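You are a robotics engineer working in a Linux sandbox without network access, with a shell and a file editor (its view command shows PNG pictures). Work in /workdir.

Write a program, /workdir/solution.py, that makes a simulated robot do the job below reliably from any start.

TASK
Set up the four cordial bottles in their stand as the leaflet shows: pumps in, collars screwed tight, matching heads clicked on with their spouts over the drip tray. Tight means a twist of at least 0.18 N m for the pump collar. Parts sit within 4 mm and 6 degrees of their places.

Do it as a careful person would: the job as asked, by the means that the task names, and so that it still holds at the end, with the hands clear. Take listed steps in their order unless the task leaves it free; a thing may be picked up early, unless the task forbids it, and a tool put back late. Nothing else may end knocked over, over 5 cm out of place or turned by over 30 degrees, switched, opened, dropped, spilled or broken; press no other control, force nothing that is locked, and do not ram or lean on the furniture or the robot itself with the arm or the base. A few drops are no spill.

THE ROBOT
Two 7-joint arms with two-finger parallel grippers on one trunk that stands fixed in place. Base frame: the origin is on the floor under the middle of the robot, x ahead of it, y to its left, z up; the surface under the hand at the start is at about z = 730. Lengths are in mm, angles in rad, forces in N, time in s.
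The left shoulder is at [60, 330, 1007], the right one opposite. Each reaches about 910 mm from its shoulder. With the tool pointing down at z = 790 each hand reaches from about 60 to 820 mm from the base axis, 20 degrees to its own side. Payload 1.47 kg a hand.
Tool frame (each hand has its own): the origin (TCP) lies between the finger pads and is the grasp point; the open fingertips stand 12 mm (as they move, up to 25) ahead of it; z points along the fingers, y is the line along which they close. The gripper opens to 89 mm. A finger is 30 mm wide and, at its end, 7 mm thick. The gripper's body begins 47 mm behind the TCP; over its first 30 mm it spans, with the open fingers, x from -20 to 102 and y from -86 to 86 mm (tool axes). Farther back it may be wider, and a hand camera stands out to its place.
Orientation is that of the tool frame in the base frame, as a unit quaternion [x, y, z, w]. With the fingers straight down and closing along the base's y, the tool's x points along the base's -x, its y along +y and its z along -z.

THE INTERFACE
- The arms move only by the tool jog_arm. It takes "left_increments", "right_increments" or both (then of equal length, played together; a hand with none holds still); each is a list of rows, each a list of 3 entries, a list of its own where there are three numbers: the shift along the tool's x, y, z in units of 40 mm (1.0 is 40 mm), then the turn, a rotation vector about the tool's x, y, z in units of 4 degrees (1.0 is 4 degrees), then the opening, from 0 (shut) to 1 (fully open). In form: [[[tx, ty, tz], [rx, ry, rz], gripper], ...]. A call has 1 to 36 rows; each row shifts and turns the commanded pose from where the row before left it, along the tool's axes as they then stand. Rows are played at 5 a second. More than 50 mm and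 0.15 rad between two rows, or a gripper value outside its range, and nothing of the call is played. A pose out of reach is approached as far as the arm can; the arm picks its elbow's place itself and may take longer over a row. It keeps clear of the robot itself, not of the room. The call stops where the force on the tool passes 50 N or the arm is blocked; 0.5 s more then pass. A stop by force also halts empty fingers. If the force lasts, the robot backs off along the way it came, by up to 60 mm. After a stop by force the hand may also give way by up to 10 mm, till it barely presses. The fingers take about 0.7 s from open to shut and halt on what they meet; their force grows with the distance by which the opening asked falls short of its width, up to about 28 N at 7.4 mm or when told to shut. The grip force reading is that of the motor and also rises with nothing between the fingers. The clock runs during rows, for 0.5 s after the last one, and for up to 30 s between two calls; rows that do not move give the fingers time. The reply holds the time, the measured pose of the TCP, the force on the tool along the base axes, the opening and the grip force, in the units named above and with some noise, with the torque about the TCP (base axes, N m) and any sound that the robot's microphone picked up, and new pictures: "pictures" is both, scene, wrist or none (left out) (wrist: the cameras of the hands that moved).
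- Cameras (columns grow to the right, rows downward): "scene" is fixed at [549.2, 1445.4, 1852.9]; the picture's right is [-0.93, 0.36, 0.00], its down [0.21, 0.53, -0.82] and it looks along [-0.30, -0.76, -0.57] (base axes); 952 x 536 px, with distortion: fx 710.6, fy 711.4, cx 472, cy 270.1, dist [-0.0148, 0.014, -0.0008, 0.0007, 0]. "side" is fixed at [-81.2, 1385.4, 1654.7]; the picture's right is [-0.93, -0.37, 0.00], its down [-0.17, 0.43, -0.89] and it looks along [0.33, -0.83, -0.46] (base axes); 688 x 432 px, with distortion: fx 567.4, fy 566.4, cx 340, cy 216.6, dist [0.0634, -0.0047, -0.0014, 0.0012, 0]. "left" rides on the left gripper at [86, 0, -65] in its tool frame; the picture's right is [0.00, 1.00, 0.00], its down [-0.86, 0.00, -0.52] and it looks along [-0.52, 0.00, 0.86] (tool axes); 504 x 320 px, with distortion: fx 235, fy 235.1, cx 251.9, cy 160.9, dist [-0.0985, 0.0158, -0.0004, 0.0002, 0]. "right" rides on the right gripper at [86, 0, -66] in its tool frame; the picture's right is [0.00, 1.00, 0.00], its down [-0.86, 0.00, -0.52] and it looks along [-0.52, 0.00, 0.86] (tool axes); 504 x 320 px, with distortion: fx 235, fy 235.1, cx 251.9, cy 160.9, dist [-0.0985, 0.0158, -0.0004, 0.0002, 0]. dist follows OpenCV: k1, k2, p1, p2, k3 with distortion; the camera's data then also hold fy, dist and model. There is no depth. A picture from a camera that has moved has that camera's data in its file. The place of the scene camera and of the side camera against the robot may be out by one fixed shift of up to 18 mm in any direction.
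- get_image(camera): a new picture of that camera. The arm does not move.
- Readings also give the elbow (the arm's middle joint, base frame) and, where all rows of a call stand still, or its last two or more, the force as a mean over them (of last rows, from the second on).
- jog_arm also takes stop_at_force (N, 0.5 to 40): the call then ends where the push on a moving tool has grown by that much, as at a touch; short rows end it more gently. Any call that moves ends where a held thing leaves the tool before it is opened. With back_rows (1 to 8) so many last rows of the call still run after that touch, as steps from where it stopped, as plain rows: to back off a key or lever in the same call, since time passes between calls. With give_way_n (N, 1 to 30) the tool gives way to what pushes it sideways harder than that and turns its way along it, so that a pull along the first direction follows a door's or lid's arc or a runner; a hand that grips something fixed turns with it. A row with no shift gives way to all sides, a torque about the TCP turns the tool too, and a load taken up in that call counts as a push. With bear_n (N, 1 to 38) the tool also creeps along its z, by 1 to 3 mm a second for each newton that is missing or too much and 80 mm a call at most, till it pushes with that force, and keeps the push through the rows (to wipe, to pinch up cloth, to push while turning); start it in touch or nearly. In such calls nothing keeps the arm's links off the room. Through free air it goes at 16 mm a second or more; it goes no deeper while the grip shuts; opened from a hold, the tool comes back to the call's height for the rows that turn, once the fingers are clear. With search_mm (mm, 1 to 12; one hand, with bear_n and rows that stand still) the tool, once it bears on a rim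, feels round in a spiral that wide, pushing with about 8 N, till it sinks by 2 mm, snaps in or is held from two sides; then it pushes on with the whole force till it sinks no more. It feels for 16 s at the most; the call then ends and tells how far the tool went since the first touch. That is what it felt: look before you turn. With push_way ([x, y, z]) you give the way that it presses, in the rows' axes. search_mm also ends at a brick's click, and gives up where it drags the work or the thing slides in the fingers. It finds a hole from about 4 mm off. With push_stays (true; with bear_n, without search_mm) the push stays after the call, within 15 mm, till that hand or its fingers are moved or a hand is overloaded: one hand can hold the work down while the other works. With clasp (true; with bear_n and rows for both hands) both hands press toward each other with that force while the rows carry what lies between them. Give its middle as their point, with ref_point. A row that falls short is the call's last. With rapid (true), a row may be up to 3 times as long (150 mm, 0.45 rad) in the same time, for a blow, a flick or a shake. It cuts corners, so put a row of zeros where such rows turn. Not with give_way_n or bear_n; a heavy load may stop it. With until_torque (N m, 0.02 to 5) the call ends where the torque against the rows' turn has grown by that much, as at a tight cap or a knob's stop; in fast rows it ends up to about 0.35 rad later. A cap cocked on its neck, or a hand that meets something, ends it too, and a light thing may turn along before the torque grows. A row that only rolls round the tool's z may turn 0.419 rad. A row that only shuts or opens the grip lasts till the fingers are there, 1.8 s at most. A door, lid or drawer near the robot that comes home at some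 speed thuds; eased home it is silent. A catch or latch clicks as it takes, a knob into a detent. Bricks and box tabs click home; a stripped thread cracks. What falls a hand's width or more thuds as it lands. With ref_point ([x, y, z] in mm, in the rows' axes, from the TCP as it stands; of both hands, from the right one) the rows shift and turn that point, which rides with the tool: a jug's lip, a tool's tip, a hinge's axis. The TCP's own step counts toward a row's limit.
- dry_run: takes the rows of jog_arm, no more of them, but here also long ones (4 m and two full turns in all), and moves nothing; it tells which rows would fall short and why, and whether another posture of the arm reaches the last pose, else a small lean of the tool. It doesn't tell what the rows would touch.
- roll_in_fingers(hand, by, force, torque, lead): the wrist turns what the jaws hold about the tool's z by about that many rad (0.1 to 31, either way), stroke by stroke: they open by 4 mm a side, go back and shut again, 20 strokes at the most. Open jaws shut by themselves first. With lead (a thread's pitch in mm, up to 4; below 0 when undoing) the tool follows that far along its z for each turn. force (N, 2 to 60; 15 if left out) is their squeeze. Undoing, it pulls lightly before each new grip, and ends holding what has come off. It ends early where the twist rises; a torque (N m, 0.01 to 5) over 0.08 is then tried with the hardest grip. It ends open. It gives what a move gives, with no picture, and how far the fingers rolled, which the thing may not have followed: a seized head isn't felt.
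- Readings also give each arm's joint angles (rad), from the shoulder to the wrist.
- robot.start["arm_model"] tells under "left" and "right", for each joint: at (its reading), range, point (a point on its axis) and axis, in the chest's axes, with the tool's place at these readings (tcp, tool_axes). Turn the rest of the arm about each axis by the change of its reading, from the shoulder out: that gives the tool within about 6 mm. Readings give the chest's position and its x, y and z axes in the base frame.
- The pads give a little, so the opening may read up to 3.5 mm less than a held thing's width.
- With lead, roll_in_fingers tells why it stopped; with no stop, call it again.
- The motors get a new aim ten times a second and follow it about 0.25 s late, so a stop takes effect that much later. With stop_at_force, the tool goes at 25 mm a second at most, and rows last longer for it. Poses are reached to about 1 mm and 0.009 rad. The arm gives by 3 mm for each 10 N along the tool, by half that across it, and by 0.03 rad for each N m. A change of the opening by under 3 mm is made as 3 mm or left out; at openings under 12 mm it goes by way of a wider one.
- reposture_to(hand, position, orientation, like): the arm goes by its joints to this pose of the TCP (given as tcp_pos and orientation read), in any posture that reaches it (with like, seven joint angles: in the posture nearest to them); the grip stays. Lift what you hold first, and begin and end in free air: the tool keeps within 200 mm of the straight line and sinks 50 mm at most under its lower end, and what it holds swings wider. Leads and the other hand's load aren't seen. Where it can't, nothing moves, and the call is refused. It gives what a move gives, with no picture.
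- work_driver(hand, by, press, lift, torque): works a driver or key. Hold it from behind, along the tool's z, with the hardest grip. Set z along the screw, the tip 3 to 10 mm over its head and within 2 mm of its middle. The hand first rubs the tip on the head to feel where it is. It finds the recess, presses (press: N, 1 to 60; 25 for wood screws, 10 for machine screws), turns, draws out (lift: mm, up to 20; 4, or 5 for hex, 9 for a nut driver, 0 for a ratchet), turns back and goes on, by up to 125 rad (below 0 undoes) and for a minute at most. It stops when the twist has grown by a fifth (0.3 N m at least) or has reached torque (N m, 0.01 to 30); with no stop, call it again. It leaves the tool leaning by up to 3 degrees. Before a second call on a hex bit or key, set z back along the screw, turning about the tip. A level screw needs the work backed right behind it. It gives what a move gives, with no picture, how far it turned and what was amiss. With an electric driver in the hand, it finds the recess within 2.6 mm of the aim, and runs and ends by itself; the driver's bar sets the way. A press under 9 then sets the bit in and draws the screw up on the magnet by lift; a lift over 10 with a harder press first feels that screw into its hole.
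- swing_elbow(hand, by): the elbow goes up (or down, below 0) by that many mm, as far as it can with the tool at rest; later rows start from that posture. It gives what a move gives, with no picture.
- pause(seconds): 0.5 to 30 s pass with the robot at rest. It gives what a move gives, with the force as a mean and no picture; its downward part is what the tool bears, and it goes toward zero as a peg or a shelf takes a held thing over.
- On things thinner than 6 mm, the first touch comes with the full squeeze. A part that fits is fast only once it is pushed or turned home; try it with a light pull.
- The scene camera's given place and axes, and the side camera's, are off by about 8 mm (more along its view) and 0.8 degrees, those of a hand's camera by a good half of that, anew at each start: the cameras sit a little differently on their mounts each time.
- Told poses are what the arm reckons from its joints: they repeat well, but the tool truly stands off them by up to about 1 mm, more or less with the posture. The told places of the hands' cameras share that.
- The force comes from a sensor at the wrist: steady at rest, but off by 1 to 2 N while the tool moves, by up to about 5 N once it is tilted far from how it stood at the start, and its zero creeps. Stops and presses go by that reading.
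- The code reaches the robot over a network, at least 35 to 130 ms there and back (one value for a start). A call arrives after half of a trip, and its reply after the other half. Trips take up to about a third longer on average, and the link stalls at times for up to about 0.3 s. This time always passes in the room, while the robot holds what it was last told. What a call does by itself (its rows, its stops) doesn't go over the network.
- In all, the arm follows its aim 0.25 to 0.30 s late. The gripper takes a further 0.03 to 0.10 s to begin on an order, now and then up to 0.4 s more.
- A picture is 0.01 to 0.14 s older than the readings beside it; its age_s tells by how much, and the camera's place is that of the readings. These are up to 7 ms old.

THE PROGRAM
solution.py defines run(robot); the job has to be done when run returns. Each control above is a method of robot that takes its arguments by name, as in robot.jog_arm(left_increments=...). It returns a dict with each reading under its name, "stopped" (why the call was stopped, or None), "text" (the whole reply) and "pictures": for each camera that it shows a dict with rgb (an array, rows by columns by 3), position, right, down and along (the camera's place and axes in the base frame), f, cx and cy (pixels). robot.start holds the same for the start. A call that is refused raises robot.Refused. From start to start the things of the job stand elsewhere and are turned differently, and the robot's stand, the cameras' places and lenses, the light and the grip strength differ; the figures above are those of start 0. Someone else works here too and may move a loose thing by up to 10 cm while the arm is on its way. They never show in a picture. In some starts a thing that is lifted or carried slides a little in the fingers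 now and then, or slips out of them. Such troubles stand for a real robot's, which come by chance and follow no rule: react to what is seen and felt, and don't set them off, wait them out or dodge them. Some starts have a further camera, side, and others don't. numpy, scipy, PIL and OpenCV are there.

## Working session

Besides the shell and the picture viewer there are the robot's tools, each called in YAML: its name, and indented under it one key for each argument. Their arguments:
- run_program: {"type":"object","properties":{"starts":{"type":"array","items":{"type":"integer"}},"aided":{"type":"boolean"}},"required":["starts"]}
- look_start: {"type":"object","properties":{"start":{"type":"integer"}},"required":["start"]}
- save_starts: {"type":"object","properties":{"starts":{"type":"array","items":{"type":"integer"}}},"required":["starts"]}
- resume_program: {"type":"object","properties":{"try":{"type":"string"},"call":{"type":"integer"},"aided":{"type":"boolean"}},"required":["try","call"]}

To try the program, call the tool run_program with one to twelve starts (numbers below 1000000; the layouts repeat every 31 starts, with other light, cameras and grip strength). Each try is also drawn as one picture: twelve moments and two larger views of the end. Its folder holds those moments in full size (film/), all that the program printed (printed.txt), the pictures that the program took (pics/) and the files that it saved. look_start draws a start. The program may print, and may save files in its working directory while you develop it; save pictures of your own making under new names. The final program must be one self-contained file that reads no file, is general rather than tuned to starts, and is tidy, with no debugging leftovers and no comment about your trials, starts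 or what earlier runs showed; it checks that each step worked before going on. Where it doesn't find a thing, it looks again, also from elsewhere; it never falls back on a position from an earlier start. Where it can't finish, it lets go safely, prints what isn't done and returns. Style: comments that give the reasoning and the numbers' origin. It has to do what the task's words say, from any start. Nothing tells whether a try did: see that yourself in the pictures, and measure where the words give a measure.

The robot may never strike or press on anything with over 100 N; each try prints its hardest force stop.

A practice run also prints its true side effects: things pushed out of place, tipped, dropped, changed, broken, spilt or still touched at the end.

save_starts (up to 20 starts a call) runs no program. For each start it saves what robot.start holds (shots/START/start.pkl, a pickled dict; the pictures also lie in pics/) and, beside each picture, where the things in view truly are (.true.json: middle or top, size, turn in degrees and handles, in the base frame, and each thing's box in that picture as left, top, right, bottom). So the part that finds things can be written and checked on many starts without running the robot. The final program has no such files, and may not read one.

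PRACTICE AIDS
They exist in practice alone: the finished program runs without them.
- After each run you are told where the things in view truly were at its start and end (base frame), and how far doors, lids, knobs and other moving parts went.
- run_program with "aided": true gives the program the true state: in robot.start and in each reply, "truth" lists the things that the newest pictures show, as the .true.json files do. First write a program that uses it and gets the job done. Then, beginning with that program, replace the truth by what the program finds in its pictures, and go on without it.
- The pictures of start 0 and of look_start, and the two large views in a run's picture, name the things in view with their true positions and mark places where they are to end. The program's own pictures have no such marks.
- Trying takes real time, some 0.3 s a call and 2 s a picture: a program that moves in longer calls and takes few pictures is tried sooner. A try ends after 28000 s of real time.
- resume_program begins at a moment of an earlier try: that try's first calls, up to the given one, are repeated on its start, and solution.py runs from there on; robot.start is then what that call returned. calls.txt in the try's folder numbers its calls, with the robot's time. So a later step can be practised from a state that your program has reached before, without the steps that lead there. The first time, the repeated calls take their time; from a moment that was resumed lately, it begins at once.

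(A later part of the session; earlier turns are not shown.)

```bash
cd /workdir && cat src/p5_job.py
```

```text
# ---------------------------------------------------------------- the job

HEIGHT = {BOTTLE: 0, PUMP: 20, COLLAR: 128, HEAD: 171.5}    # of each foot, over the bottle's
ENTERED = {BOTTLE: 20, PUMP: 20, COLLAR: 6, HEAD: 8}        # caught on a rim, a part stands higher than that
TURNS, PITCH, THREAD = 4 * np.pi, 3, 6      # a collar's travel: two turns of 3 mm
TIGHT = 0.25        # N m: the 0.18 asked for, with a margin of twice the sensor's noise
SQUARE = 4          # degrees: the 6 allowed, less what the pictures may be off by
ROUNDS = 25         # how often the job is taken up again before it is given up


class Job(Hands):
    def __init__(self, robot):
        super().__init__(robot)
        self.pockets = {}                                   # colour: x along the stand
        self.order = []                                     # the colours, as they are taken in each step
        self.home = {}                                      # where the stand and the rack stood at first
        self.stacks = {colour: [] for colour in COLOURS}    # the parts fitted so far
        self.turned = collections.Counter()                 # rad, for each colour's collar
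        self.tight, self.clicked = set(), set()             # colours

    def read_labels(self, views):
        """Each pocket has its cordial's colour on a label above the tray. Where the labels
        show too poorly to say otherwise, the leaflet's order holds."""
        votes = 0.1 * np.eye(4)
        for view, (number, x) in itertools.product(views, enumerate(POCKET_X)):
            points = apply(self.stand.pose, np.array(
                [(x + along, -12, z) for along in range(-24, 25, 6) for z in range(32, 49, 4)]))
            if apply(inv(self.stand.pose), view.eye[None])[0, 1] < -100:
                pixels = view.project(points)[None]
                seen = sample(view.clear, pixels) * ~self.hidden(view.eye, points, self.known(self.stand))
                votes[number] += [np.mean(seen * sample(view.mask(colour), pixels)) for colour in COLOURS]
        log("labels", votes.round(2).tolist())  #DEV
        order = max(itertools.permutations(range(4)), key=lambda order: votes[range(4), order].sum())
        self.pockets = {COLOURS[colour]: x for colour, x in zip(order, POCKET_X)}

    def seat(self, shape, colour):
        """Where a part belongs: on the axis of the two below it, and square with the stand."""
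        pose = self.stand.pose @ shift(self.pockets[colour], POCKET_Y, POCKET_FLOOR)
        below = [part for part in self.stacks[colour] if HEIGHT[part.shape] < HEIGHT[shape]][-2:]
        if below:
            pose[:3, 3] = np.mean([part.pose[:3, 3] - HEIGHT[part.shape] * UP for part in below], 0)
        return raised(pose, HEIGHT[shape] + THREAD * (shape is COLLAR and colour not in self.tight))

    def next_parts(self, colour):
        """The parts that could go into this pocket next."""
        parts = ([self.bottles[colour]], self.pumps, self.collars, [self.heads[colour]], [])
        return [part for part in parts[len(self.stacks[colour])] if part.base is not self.stand]

    def sight(self, colour, views):
        """Correct the poses of the stand and of what is in this pocket from close views. The
        parts start from the middles of their pockets each time, so that no errors add up."""
        for pocket, stack in self.stacks.items():
            for part in stack:
                part.pose = shift(*(self.seat(BOTTLE, pocket) - part.pose)[:2, 3]) @ part.pose
        self.review(self.stand, views)
        for part in self.stacks[colour][-2:]:
            self.refit(part, views)

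    def adopt(self, part, colour, views, close=True):
        """Count a part as fitted if the views show it in its seat."""
        seat, top, others = self.seat(part.shape, colour), (0, 0, part.shape.high[2], 1), self.known(part)
        guesses = [fitted(part.at(pose), views, shift(*(pose @ top)[:3]), (2, 2, 0.3, 0.01, 0.01, 0.05), others)
                   for pose in (seat, part.pose, *spun(part.at(seat), views)) if pose is not None]
        seen = max(guesses, key=lambda guess: matched(guess, views, others) + 0.04 * (guess is guesses[0]))
        dev_fit("confirm", part.at(seat), seen, agreement(seen, views, others), views, others)  #DEV
        if agreement(seen, views, others) < (THERE if close else SEEN) or norm((seen.pose - seat) @ top) > 6:
            return False
        part.pose = shift(*(seen.pose @ top)[:2], seat[2, 3]) @ turn("z", yaw_of(seen.pose))
        part.base = self.stand
        self.stacks[colour].append(part)
        return True

    def check_places(self, things, views):
        """Also look into the stand: a part may have fallen out of its seat, or into it."""
        super().check_places(things, views)
        for colour in self.pockets:
            for part in self.stacks[colour][-1:]:
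                fast = colour in {COLLAR: self.tight, HEAD: self.clicked}.get(part.shape, ())
                if not self.refit(part, views) and not fast:
                    part.pose = part.base = None
                    self.stacks[colour].pop()
            for part in self.next_parts(colour):
                near = part.pose is None or norm((part.pose - self.seat(part.shape, colour))[:3, 3]) < 25
                if near and not self.holder(part) and self.adopt(part, colour, views, close=False):
                    break

    def draw_stand_near(self):
        """Screwing needs an upright hand, which reaches 685 from its shoulder at the collars' height.
        A stand too far off is drawn nearer, by less than the 50 mm and 30 degrees allowed."""
        shoulders = np.array([arm.pivots[0, :2] for arm in self.arms])
        pockets = np.array([(x, POCKET_Y, 0) for x in POCKET_X])

        def beyond(pose):
            return norm(apply(pose, pockets)[:, None, :2] - shoulders).min(1).max() - 685

        if beyond(self.stand.pose) > 0:
            around = self.known(self.stand, *self.riders(self.stand))
            options = [(10 * max(beyond(pose) + 8, 0) + far + abs(spin), pose)
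                       for far in (20, 30, 40) for spin in range(-20, 21, 10) for way in ring(far, 0)
                       for pose in [self.home[self.stand] @ shift(*way) @ turn("z", spin)]
                       if self.gaps(apply(pose, STAND.skin)[None], around)[0] > 8]
            if options:
                self.slide(self.stand, min(options, key=lambda option: option[0])[1])

    def draw_rack_near(self, wanted):
        """A hand has to lean over the rack to get at a part behind it, which it can't far off.
        The rack's mat is then drawn 38 mm nearer. It is 280 wide and ends 260 before the rack,
        near the table's edge, so parts on the table there are moved first."""
        home = self.home[self.rack] @ turn("z", 180 * (self.home[self.rack][0, 1] < 0))
        goal = shift(*(raised(home, -38, home[:3, 1]) - self.rack.pose)[:2, 3]) @ self.rack.pose
        if norm((goal - self.rack.pose)[:2, 3]) < 10 or (abs(inv(home) @ wanted.pose)[:2, 3] > (200, 80)).any():
            raise Mishap(f"no hand can get at the {wanted.name}")
        for part in self.known(self.stand, self.rack, self.leaflet):
            local = apply(inv(home) @ part.pose, part.shape.skin)
            if part.lowest < MAT - 3 and ((abs(local[:, 0]) < 145) & (local[:, 1] < -230) & (local[:, 2] < 6)).any():
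                spots = list(self.spots)
                self.pick(part, None)
                self.spots = spots
                self.set_down(self.holder(part), None)
        self.spots = [spot for spot in self.spots if abs(apply(inv(home), spot[None])[0, 0]) > 170]
        self.slide(self.rack, goal)
        if self.rack.pose is None or norm((goal - self.rack.pose)[:2, 3]) > 10:
            raise Mishap("the rack could not be drawn nearer")

    def install(self, part, colour):
        """Fetch a part, set it into its seat, and see that it stays there."""
        stance = self.fetch(part, self.seat(part.shape, colour))
        arm, stack, depth = stance.arm, self.stacks[colour], DEPTH[part.shape]
        spin = inv(self.seat(part.shape, colour)) @ stance.tool @ arm.hold
        self.clicked.discard(colour)
        self.turned[colour] = 0

        def tool(height):
            return raised(self.seat(part.shape, colour) @ spin @ inv(arm.hold), height)

        def entered():
            return arm.pose[2, 3] < tool(ENTERED[part.shape])[2, 3]

        self.park(self.other_arm(arm))
        mouth = self.seat(part.shape, colour)[:3, 3] + (depth - 20 * (len(stack) > 1)) * UP
        for attempt in range(3):
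            # The part hides its seat at the last, so the first look is from the side.
            views = [self.look_at(arm, mouth, stance.tool, [self.stand] + stack, attempt > 0)]
            self.sight(colour, views)
            self.travel(arm, tool(depth + 25))
            for _ in range(3):
                arm.jog(tool(depth + 14))
                views.append(self.view(arm))
                self.sight(colour, views)
                if norm((arm.pose - tool(depth + 14))[:3, 3]) < 3:
                    break
            arm.jog(tool(depth + 4), stop_at_force=TOUCH)
            weight = arm.read("force")
            arm.jog(tool(-6), stop_at_force=TOUCH)
            log("  down: left %.1f" % (arm.pose - tool(0))[2, 3], "lateral", (arm.pose - tool(0))[:2, 3].round(1))  #DEV
            if part.shape is HEAD:
                if self.click(arm, tool(0), weight, entered()):
                    self.clicked.add(colour)
                    break
                self.view(arm)      # the head may have slid up in the fingers
            elif not entered():
                arm.jog(tool(-6), stop_at_force=TOUCH)      # it may only have rubbed
                if attempt and not entered():
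                    arm.jog(arm.pose, bear_n=8, search_mm=5, push_way=(-arm.pose[2, :3]).tolist())
            if entered():
                break
            arm.jog(raised(arm.pose, (tool(depth + 25) - arm.pose)[2, 3]))
        else:
            self.set_down(arm, self.seat(part.shape, colour))       # for a fresh hold
            raise Mishap(f"the {part.name} does not go into its seat")
        self.ease_off(arm, weight)
        self.let_go(arm)
        if not self.adopt(part, colour, [self.view(arm)]):
            raise Mishap(f"the {part.name} did not stay in its seat")

    def click(self, arm, seated, weight, on_stem):
        """Press a head down its stem till it snaps, which takes up to some 35 N; the first
        4 mm go with under half of that. The arm bends aside by 0.1 mm for each N, so each
        step also steers it back over the stem."""
        first = arm.pose[2, 3]
        for _ in range(40):
            reply = arm.jog(shift(*0.6 * (seated - arm.pose)[:2, 3], -1.5) @ arm.pose)
            snapped = "snap" in reply["text"] or "click" in reply["text"]
            push, height = norm(arm.read("force") - weight), arm.pose[2, 3]
            on_stem |= height < first - 1.5
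            if snapped or reply["stopped"] or push > (43 if on_stem else 19) or height < seated[2, 3] - 5:
                break
        self.ease_off(arm, weight)
        return snapped

    @staticmethod
    def ease_off(arm, weight):
        """Take the push off before letting go, or the hand would spring down."""
        pressed = arm.pose
        for _ in range(5):
            push = (arm.read("force") - weight)[2]
            if push < 4:
                break
            arm.jog(shift(*(pressed - arm.pose)[:2, 3], min(push / 2.5, 5)) @ arm.pose)

    def stand_over(self, colour, grasps):
        """Bring an open hand 14 mm short of its hold on the top part in a pocket, looking
        twice on the way. Gives the arm and the tool's pose for that hold."""
        part = self.stacks[colour][-1]
        stances = [self.stance(arm, grasp, part, part.pose, 38) for arm in self.arms for grasp in grasps]
        stance = cheapest(s._replace(cost=s.cost + s.grasp.cost + norm((s.tool - s.arm.pose)[:3, 3]) / 50)
                          for s in stances if s.arm)
        if not stance.arm:
            raise Mishap(f"no hand can stand over the {colour} bottle")
        arm, on_part, views = stance.arm, inv(part.pose) @ stance.tool, []
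        self.park(self.other_arm(arm))
        arm.grasp = stance.grasp
        arm.grip(stance.grasp.width + GAPE)
        self.travel(arm, raised(stance.tool, 38))
        for height in (26, 14):
            views.append(self.view(arm))
            self.sight(colour, views)
            if arm.jog(raised(part.pose @ on_part, height), stop_at_force=TOUCH)["stopped"]:
                raise Mishap(f"the fingers met something over the {colour} bottle")
        return arm, part.pose @ on_part

    def tighten(self, colour):
        """The collar runs free for two turns and then comes tight within 0.1 rad. At 0.35 N m or
        so the whole stand would turn, so the last of the way is gone slowly and with a push
        that holds the stand down. A collar that binds early is cocked, and is turned back."""
        collar = self.stacks[colour][2]
        arm, tool = self.stand_over(colour, grasps(COLLAR)[:1])
        sunk = THREAD * min(self.turned[colour] / TURNS, 1)
        if arm.jog(raised(tool, -sunk), stop_at_force=TOUCH)["stopped"]:
            raise Mishap("the fingers met something on their way to a collar")

        def twist(by, pace, torque):
            start = arm.pose
            stopped = arm.jog(start @ from_step([0, 0, PITCH * by / (2 * np.pi), 0, 0, by]), pace,
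                              until_torque=torque)["stopped"]
            self.turned[colour] += to_step(inv(start) @ arm.pose)[5]
            return "torque" in (stopped or "")

        if (free := TURNS - 0.8 - self.turned[colour]) > 1:
            self.turned[colour] += arm.call("roll_in_fingers", hand=arm.side, by=free, force=20,
                                            torque=0.07, lead=PITCH)["fingers rolled"]
        for _ in range(8):
            joints = arm.read("joint angles")
            joints[6] = 0       # the wrist turns back to its middle
            arm.jog(arm.pose @ turn("z", yaw_of(inv(arm.pose) @ arm.forward(joints[None])[0][0])))
            arm.grip(0)
            if twist(1.4, 0.04, 0.08):
                if self.turned[colour] < TURNS - 3:
                    arm.call("roll_in_fingers", hand=arm.side, by=-1 - self.turned.pop(colour), force=28, lead=-PITCH)
                    break
                weight = arm.read("force")
                arm.jog(raised(arm.pose, -3))
                if twist(0.25, 0.01, TIGHT):
                    collar.pose = raised(collar.pose, -THREAD)
                    self.tight.add(colour)
                self.ease_off(arm, weight)
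                break
            arm.grip(arm.grasp.width + GAPE)
        self.let_go(arm)
        if colour not in self.tight:
            raise Mishap(f"the {colour} bottle's collar did not come tight")
        self.sight(colour, [self.view(arm)])

    def press_home(self, colour):
        """For a head that slides in the grip before it clicks: press it with the shut fingertips."""
        arm, tool = self.stand_over(colour, grasps(HEAD)[:2])
        seated = shift(*self.seat(HEAD, colour)[:3, 3] - tool[:3, 3]) @ raised(tool, HEAD.high[2] + tip_of(0))
        arm.jog(raised(seated, 18))
        arm.grip(0)
        weight = arm.read("force")
        arm.jog(seated, stop_at_force=TOUCH)
        # A head that stays down on its stem under the full push has clicked unheard.
        if self.click(arm, seated, weight, True) or arm.pose[2, 3] < seated[2, 3] + 4:
            self.clicked.add(colour)
        arm.jog(raised(seated, 40))
        if colour not in self.clicked:
            raise Mishap(f"the {colour} head does not click")

    def askew(self, colour):
        """By how many degrees a head's spout is off being square to the tray."""
        return wrap(yaw_of(self.heads[colour].pose) - yaw_of(self.stand.pose))

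    def aim_spout(self, colour):
        head = self.heads[colour]
        arm, tool = self.stand_over(colour, grasps(HEAD)[:12])
        if arm.jog(tool, stop_at_force=TOUCH)["stopped"]:
            raise Mishap(f"the fingers met something on their way to the {head.name}")
        arm.grip(0)
        arm.jog(head.pose @ turn("z", -self.askew(colour)) @ inv(head.pose) @ arm.pose, 0.04, until_torque=0.12)
        head.pose = head.pose @ turn("z", yaw_of(arm.pose @ inv(tool)))
        self.let_go(arm)
        self.sight(colour, [self.view(arm)])
        if abs(self.askew(colour)) > SQUARE:
            raise Mishap(f"the {head.name}'s spout does not stay square to the tray")

    def put(self, colour):
        """Fit the next part; of parts that are all alike, the one in hand or the easiest."""
        parts = self.next_parts(colour)
        loose = [part for part in parts if self.holder(part)] or [part for part in parts if part.pose is not None]
        if not loose:
            raise Mishap(f"no {parts[0].name} is to be seen")
        best, cost = loose[0], np.inf
        for arm in self.arms:
            if arm.load not in (None, best):
                self.set_down(arm, None, [arm.load.lay])
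        if not self.holder(best):
            for part in loose:
                plan = self.plan(part, part.pose, self.seat(part.shape, colour), limit=cost)
                if plan.arm:
                    best, cost = part, plan.cost
            if cost == np.inf:
                return self.draw_rack_near(best)
        return self.install(best, colour)

    def steps_left(self):
        """What is still to do, in the leaflet's order: the way to do it, the colour, and what is amiss."""
        for level, kind in enumerate(("bottle", "pump", "collar", "head")):
            for colour in self.order or COLOURS:
                fitted_in = len(self.stacks[colour]) > level
                if not fitted_in:
                    yield self.put, colour, f"the {kind} is not in place"
                if kind == "collar" and colour not in self.tight:
                    yield self.tighten, colour, "the collar is not tight"
                if kind == "head" and colour not in self.clicked:
                    yield self.press_home, colour, "the head is not clicked on"
                if kind == "head" and fitted_in and abs(self.askew(colour)) > SQUARE:
                    yield self.aim_spout, colour, "the spout is askew"

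    def look_round(self):
        for arm in self.arms:
            if not arm.load and arm.opening == 0 and arm.width > EMPTY:     # stopped with a hand on the work
                self.let_go(arm)
        views = self.survey()
        if self.stand.pose is None or self.rack.pose is None:
            raise Mishap("the stand or the pump rack is not to be seen")
        for thing in (self.stand, self.rack):       # further off than it is ever drawn, someone has moved it
            if thing not in self.home or norm((thing.pose - self.home[thing])[:2, 3]) > 48:
                self.home[thing] = thing.pose
        if not self.pockets:
            self.read_labels(views)
            # The pockets farthest from the small parts come first, while there is most choice.
            self.order = sorted(COLOURS, key=lambda c: -norm(self.seat(BOTTLE, c)[:3, 3] - self.arms[1].pivots[0]))
        if any(self.steps_left()) and not any(arm.load for arm in self.arms):
            self.draw_stand_near()

    def work(self):
        """Each round begins with a look at everything. The job is done when that shows
        nothing left to do; the hands are then high up and clear."""
        for _ in range(ROUNDS):
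            colour = None
            try:
                self.look_round()
                if not any(self.steps_left()):
                    return
                while any(self.steps_left()):
                    step, colour, _ = next(self.steps_left())
                    step(colour)
            except Mishap as mishap:
                print(f"Looking round again: {mishap}.")
                log("MISHAP", mishap)  #DEV
                if colour and not any(arm.load for arm in self.arms):   # the others may clear the way
                    self.order.remove(colour)
                    self.order.append(colour)

    def leave(self):
        """Set down what is still held, take the hands clear and tell what is not done."""
        for arm in self.arms:
            try:
                if arm.load:
                    self.set_down(arm, None, [arm.load.lay])
                self.park(arm)
            except Mishap as mishap:
                print(f"The {arm.side} hand stays where it is: {mishap}.")
        for _, colour, fault in self.steps_left():
            print(f"Not done at the {colour} bottle: {fault}.")


def run(robot):
    job = Job(robot)
    try:
        job.work()
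    finally:
        job.leave()
```

```bash
cd /workdir && cat ed.py && cat t19.py && cat src/dev.py && cat t3.py | head -60
```

```text
class F:
    def __init__(s,n):
        import glob;s.f=glob.glob(f'/workdir/src/{n}*')[0];s.s=open(s.f).read()
    def rep(s,a,b):
        assert s.s.count(a)>=1,a
        s.s=s.s.replace(a,b);s.w();return s
    def cut(s,a,b,new):
        i=s.s.index(a);j=s.s.index(b,i+1) if b else len(s.s)
        s.s=s.s[:i]+new+s.s[j:];s.w();return s
    def w(s): open(s.f,'w').write(s.s)
# replay a survey of a dev run: t19.py run first last
from ld import *
from t3 import fake_scene
def replay(run,a,b):
    ns=[n for n in shots(run) if a<=n<=b];vs=[shot(run,n) for n in ns]
    J=fake_scene(s=int(run.split('start')[1]))
    for t,p in zip(J.things,vs[0].D['things']): t.pose=p
    J.pockets=dict(zip(COLOURS,POCKET_X))
    for t in sorted(J.known(J.stand,J.rack,J.leaflet),key=lambda t:HEIGHT[t.shape]):
        for c in COLOURS:
            if norm((t.pose-J.seat(t.shape,c))[:3,3])<10: t.base=J.stand;J.stacks[c].append(t)
        if t.shape is PUMP and not t.base and tilt_of(t.pose)<5: t.base=J.rack
    return J,vs
if __name__=='__main__':
    J,vs=replay(sys.argv[1],int(sys.argv[2]),int(sys.argv[3]))
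    t0=time.time();print(J.appraise(J.stand,J.stand.pose,vs,False)[0])
    r=J.riders(J.stand)
    for s in search(J.stand,r,vs,J.known(J.stand,*r),1,0):
        sc,p=J.appraise(J.stand,s,vs,False);print(ps(s),'->',ps(p),'%.2f'%sc,time.time()-t0)
    J.take_stock(J.things,vs);print(time.time()-t0)
    for t in J.things: print(t.name,ps(t.pose),t.base and t.base.name)


# ================= DEV ONLY
import pickle, time, traceback
ROUNDS = 6
_LOG = open("log.txt", "w"); _S = {"n": 0, "pic": 0, "t": 0.0, "truth": None, "job": None}
np.set_printoptions(suppress=True, linewidth=200, legacy="1.25")
def log(*a):
    print("[%d %.0fs]" % (_S["n"], _S["t"]), *a, file=_LOG, flush=True)
def ps(p):
    return "None" if p is None else "(%.1f %.1f %.1f y%.1f t%.1f)" % (*p[:3, 3], yaw_of(p), tilt_of(p))
def st(p):
    s = to_step(p); return "[%.1f %.1f %.1f | %.1f %.1f %.1f]" % (*s[:3], *np.degrees(s[3:]))
def terr(thing):
    names = {STAND: "bottle stand", BOTTLE: "cordial bottle", PUMP: "pump", COLLAR: "pump collar", HEAD: "pump head"}
    T = [t for t in _S["truth"] or [] if t["name"] == names.get(thing.shape)]
    if not T: return ""
    c = apply(thing.pose, np.array([(0, -22.5 * (thing.shape is HEAD), thing.shape.high[2] / 2)]))[0]
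    t = min(T, key=lambda t: norm(c - t["centre"]))
    return "ERR %s tilt %d" % ((c - t["centre"]).round(1), t["tilt"]) if norm(c - t["centre"]) < 40 else "ERR far"
def overlay(v, t, others, size=300):
    pts = outline(t, v, others)[0]
    px = v.project(pts if len(pts) > 5 else apply(t.pose, t.shape.points)); lo, hi = px.min(0), px.max(0)
    s = min(max(hi - lo) * 1.15 + 24, 600); c0 = (lo + hi) / 2 - s / 2; k = size / s
    im = cv2.warpAffine(np.clip(v.rgb[:, :, ::-1], 0, 1) ** 0.75, np.array([[k, 0, -k * c0[0]], [0, k, -k * c0[1]]]), (size, size), flags=cv2.INTER_CUBIC)
    im = np.uint8(np.clip(im, 0, 1) * 255)
    for q in (v.project(pts) - c0) * k:
        cv2.circle(im, tuple(np.int32(np.clip(q, -1e4, 1e4) * 16).tolist()), 8, (255, 0, 255), -1, cv2.LINE_AA, 4)
    return im
def dev_fit(tag, part, g, scores, views, others):
    _S["pic"] += 1
    log("  %s#%d %s" % (tag, _S["pic"], part.name), ps(g.pose), "d", (g.middle - part.middle).round(1), "agr", np.round(scores, 2), terr(g))
    cv2.imwrite("o%03d.jpg" % _S["pic"], overlay(views[-1], g, others))
def dev_hold(arm, view, part, best, others):
    _S["pic"] += 1
    log("  hold#%d %s" % (_S["pic"], part.name), "change", st(inv(part.pose @ arm.grasp.frame) @ best.pose @ arm.grasp.frame),
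        "vs nominal", st(inv(arm.pose @ inv(arm.grasp.pose) @ arm.grasp.frame) @ best.pose @ arm.grasp.frame), "agr %.2f" % agreement(best, [view], others), terr(best))
    cv2.imwrite("o%03d.jpg" % _S["pic"], overlay(view, best, others))
_call = Arm.call
def _dcall(self, control, **k):
    r = _call(self, control, **k); _S["n"] += 1; _S["t"] = r["time"]
    if r.get("truth"): _S["truth"] = r["truth"]
    if r.get("pictures"):
        P = dict(r["pictures"][self.side]); P["rgb"] = cv2.imencode(".png", np.asarray(P["rgb"], np.uint8))[1]; J = _S["job"]
        pickle.dump(dict(P=P, side=self.side, pose=self.pose, w=self.width, mount=self.mount, gain=self.gain, truth=r.get("truth"),
                         things=[t.pose for t in J.things], load=J.things.index(self.load) if self.load else None,
                         grasp=tuple(self.grasp) if self.grasp else None), open("s%04d.pkl" % _S["n"], "wb"))
    ex = [l for l in r["text"].split("\n") if not l.startswith(("left_", "right_", "chest", "time", "head pan", "truth", "left joints", "right joints"))]
    if "like" in k and abs(self.read("joint angles") - k["like"]).max() > 0.3: log("POSTURE", np.round(k["like"], 2), self.read("joint angles").round(2))
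    opts = {a: b for a, b in k.items() if a in ("stop_at_force", "bear_n", "search_mm", "by")}
    print("[%d %.0fs]      ." % (_S["n"], _S["t"]), self.side[0], control[:4], opts or "", ps(self.pose @ DOWN), "w", self.width, "F", self.read("force"), "T", self.read("ft_torque"), " | ".join(ex)[:260], file=_LOG, flush=True)
    return r
Arm.call = _dcall
def _wrap(cls, name, before=None, after=None):
    f = getattr(cls, name)
    def g(self, *a, **k):
        if before: log(name.upper(), before(self, *a, **k))
        r = f(self, *a, **k)
        if after: after(self, r, *a)
        return r
    setattr(cls, name, g)
def _stance(s):
    return "none" if not s.arm else "%s cost %.1f grasp %.1f foot %d tool %s way %s" % (s.arm.side, s.cost, s.grasp.cost, s.grasp.by_foot, ps(s.tool @ DOWN), s.way.round(2))
def _stock(self, views):
    for t in self.things:
        log("   stock", t.name, ps(t.pose), "" if t.pose is None else "agr %.2f %s" % (agreement(t, views, self.known(t)), terr(t)))
_wrap(Scene, "survey", None, _stock)
_wrap(Hands, "take", lambda s, p, stance, r: p.name + " " + _stance(stance))
_wrap(Hands, "fetch", None, lambda s, r, *a: log("PLACE", _stance(r)))
for _n in ("set_down", "hand_over", "slide"): _wrap(Hands, _n, lambda *a: "")
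_wrap(Job, "install", lambda s, p, c: "%s -> %s cpu %.0f" % (p.name, c, time.process_time()))
_wrap(Job, "tighten", lambda s, c: c)
_init = Job.__init__
def _dinit(self, robot):
    _S["job"] = self; _init(self, robot)
Job.__init__ = _dinit
_run = run
def run(robot):
    try:
        _run(robot)
    except Exception:
        log(traceback.format_exc()); print(traceback.format_exc()[-400:])
    log("END cpu %.0f" % time.process_time())
# offline survey test
from ld import *
import types
M=pickle.load(open('mounts.pkl','rb'))
def fake_scene(cls=Job,s=0):
    st=pickle.load(open(f'shots/{s%31}/start.pkl','rb'));return cls(types.SimpleNamespace(start=st,Refused=ValueError))
if __name__=='__main__':
  for s in map(int,sys.argv[1:]):
    t0=time.time();vs,T=survey(s);J=fake_scene(s=s)
    for a,c in zip(J.arms,'LR'): a.mount=M[s,c]
    J.park=lambda a:0;J.tour=lambda a:[v for v in vs if v.name[0]==a.side[0].upper()]
    J.survey();row=''
    for t in J.things:
        tr=[x for x in T if x.shape is t.shape and x.colour==t.colour]
        if t.pose is None: row+=' MISSING '+t.name;continue
        row+=' %s%d'%(t.name.split()[-1][0],100*agreement(t,vs,J.known(t)))
        if tr:
            x=min(tr,key=lambda x:norm(t.middle-x.middle));e=t.middle-x.middle
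            if x.tilt or tilt_of(t.pose)>1: row+='/t%d:%d'%(tilt_of(t.pose),x.tilt)
            if norm(e)>2.2 and not x.tilt: row+='!%s'%e.round(0)
    print(s,'%.0fs'%(time.time()-t0),row,flush=True);pickle.dump([t.pose for t in J.things],open(f'v/known{s}.pkl','wb'))
```

```bash
cd /workdir && ls -d */ | tr '\n' ' '; ls runs 2>/dev/null | tail -12
```

```text
pics/ runs/ shots/ src/ src_bak_016/ src_bak_023/ src_bak_024/ start0/ v/ 024_start234
024_start238
024_start239
024_start246
025_start166
025_start178
025_start200
025_start203
025_start207
025_start234
025_start238
025_start239
```

```bash
cd /workdir && ls runs/025_start238 | grep -v -E '^(o|s)[0-9]+' ; tail -30 runs/025_start238/printed.txt | cut -c1-400; grep -n -E "MISHAP|SLIDE|stock stand|TAKE stand" runs/025_start238/log.txt | cut -c1-200; grep -n -E "MISHAP|SLIDE|stock stand|TAKE stand" runs/024_start238/log.txt | cut -c1-200
```

```text
calls.txt
film
film.png
log.txt
pics
printed.txt
solution.py
Looking round again: the stand is not where it was.
Looking round again: no hand can stand over the teal bottle.
Looking round again: no hand can stand over the green bottle.
Looking round again: no hand can stand over the red bottle.
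Looking round again: no hand can stand over the teal bottle.
Looking round again: no hand can stand over the green bottle.
Not done at the red bottle: the collar is not tight.
Not done at the teal bottle: the collar is not tight.
Not done at the green bottle: the collar is not tight.
Not done at the yellow bottle: the head is not in place.
Not done at the yellow bottle: the head is not clicked on.
Not done at the red bottle: the head is not in place.
Not done at the red bottle: the head is not clicked on.
Not done at the teal bottle: the head is not in place.
Not done at the teal bottle: the head is not clicked on.
Not done at the green bottle: the head is not in place.
Not done at the green bottle: the head is not clicked on.
30:[29 55s]    stock stand (641.3 38.4 730.0 y-92.8 t0.0) agr 0.65 ERR [ 0.3  0.4 -0. ] tilt 0
50:[29 55s] SLIDE 
51:[29 55s] TAKE stand left cost 0.1 grasp 0.0 foot 0 tool (668.7 37.0 793.6 y177.2 t0.0) way [0. 0. 1.]
61:[36 96s] MISHAP the stand is not where it was
91:[65 153s]    stock stand (730.6 37.8 730.0 y-94.0 t0.0) agr 0.58 ERR [-0.4  0.8 -0. ] tilt 0
110:[65 153s] SLIDE 
111:[65 153s] TAKE stand left cost 0.1 grasp 3.0 foot 0 tool (755.6 36.0 796.5 y176.0 t15.0) way [0. 0. 1.]
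155:[106 240s]    stock stand (692.6 27.8 730.0 y-104.2 t0.0) agr 0.60 ERR [-0.4  0.8  0. ] tilt 0
532:[329 656s] MISHAP no hand can stand over the teal bottle
565:[357 712s]    stock stand (693.5 27.8 730.0 y-104.3 t0.0) agr 0.61 ERR [0.5 0.8 0. ] tilt 0
584:[357 712s] SLIDE 
624:[379 774s] MISHAP no hand can stand over the green bottle
658:[408 836s]    stock stand (693.6 28.1 730.0 y-104.5 t0.0) agr 0.58 ERR [0.6 1.1 0. ] tilt 0
677:[408 836s] SLIDE 
717:[430 895s] MISHAP no hand can stand over the red bottle
751:[459 959s]    stock stand (693.6 28.2 730.0 y-104.3 t0.0) agr 0.58 ERR [0.6 1.2 0. ] tilt 0
770:[459 959s] SLIDE 
837:[498 1098s] MISHAP no hand can stand over the teal bottle
872:[528 1161s]    stock stand (693.9 28.3 730.0 y-104.2 t0.0) agr 0.62 ERR [0.9 1.3 0. ] tilt 0
891:[528 1161s] SLIDE 
893:[528 1161s] MISHAP no hand can stand over the green bottle
30:[29 54s]    stock stand (641.1 38.6 730.0 y-92.9 t0.0) agr 0.64 ERR [ 0.1  0.6 -0. ] tilt 0
50:[29 54s] SLIDE 
51:[29 54s] TAKE stand left cost 0.1 grasp 0.0 foot 0 tool (668.6 37.2 793.6 y177.1 t0.0) way [0. 0. 1.]
95:[70 160s]    stock stand (635.5 56.0 730.0 y-92.6 t0.0) agr 0.68 ERR [0.5 1.  0. ] tilt 0
121:[74 174s] MISHAP the teal bottle is not where it was
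152:[103 237s]    stock stand (635.5 56.0 730.0 y-92.5 t0.0) agr 0.67 ERR [0.5 1.  0. ] tilt 0
252:[156 332s] MISHAP the yellow bottle has slipped out of the fingers
285:[185 392s]    stock stand (635.2 56.1 730.0 y-92.6 t0.0) agr 0.67 ERR [0.2 1.1 0. ] tilt 0
357:[220 458s] MISHAP the yellow bottle has slipped out of the fingers
389:[247 512s]    stock stand (635.5 55.9 730.0 y-92.5 t0.0) agr 0.67 ERR [0.5 0.9 0. ] tilt 0
1133:[724 1534s]    stock stand (635.5 55.8 730.0 y-92.7 t0.0) agr 0.66 ERR [-0.5  0.8  0. ] tilt 0
```

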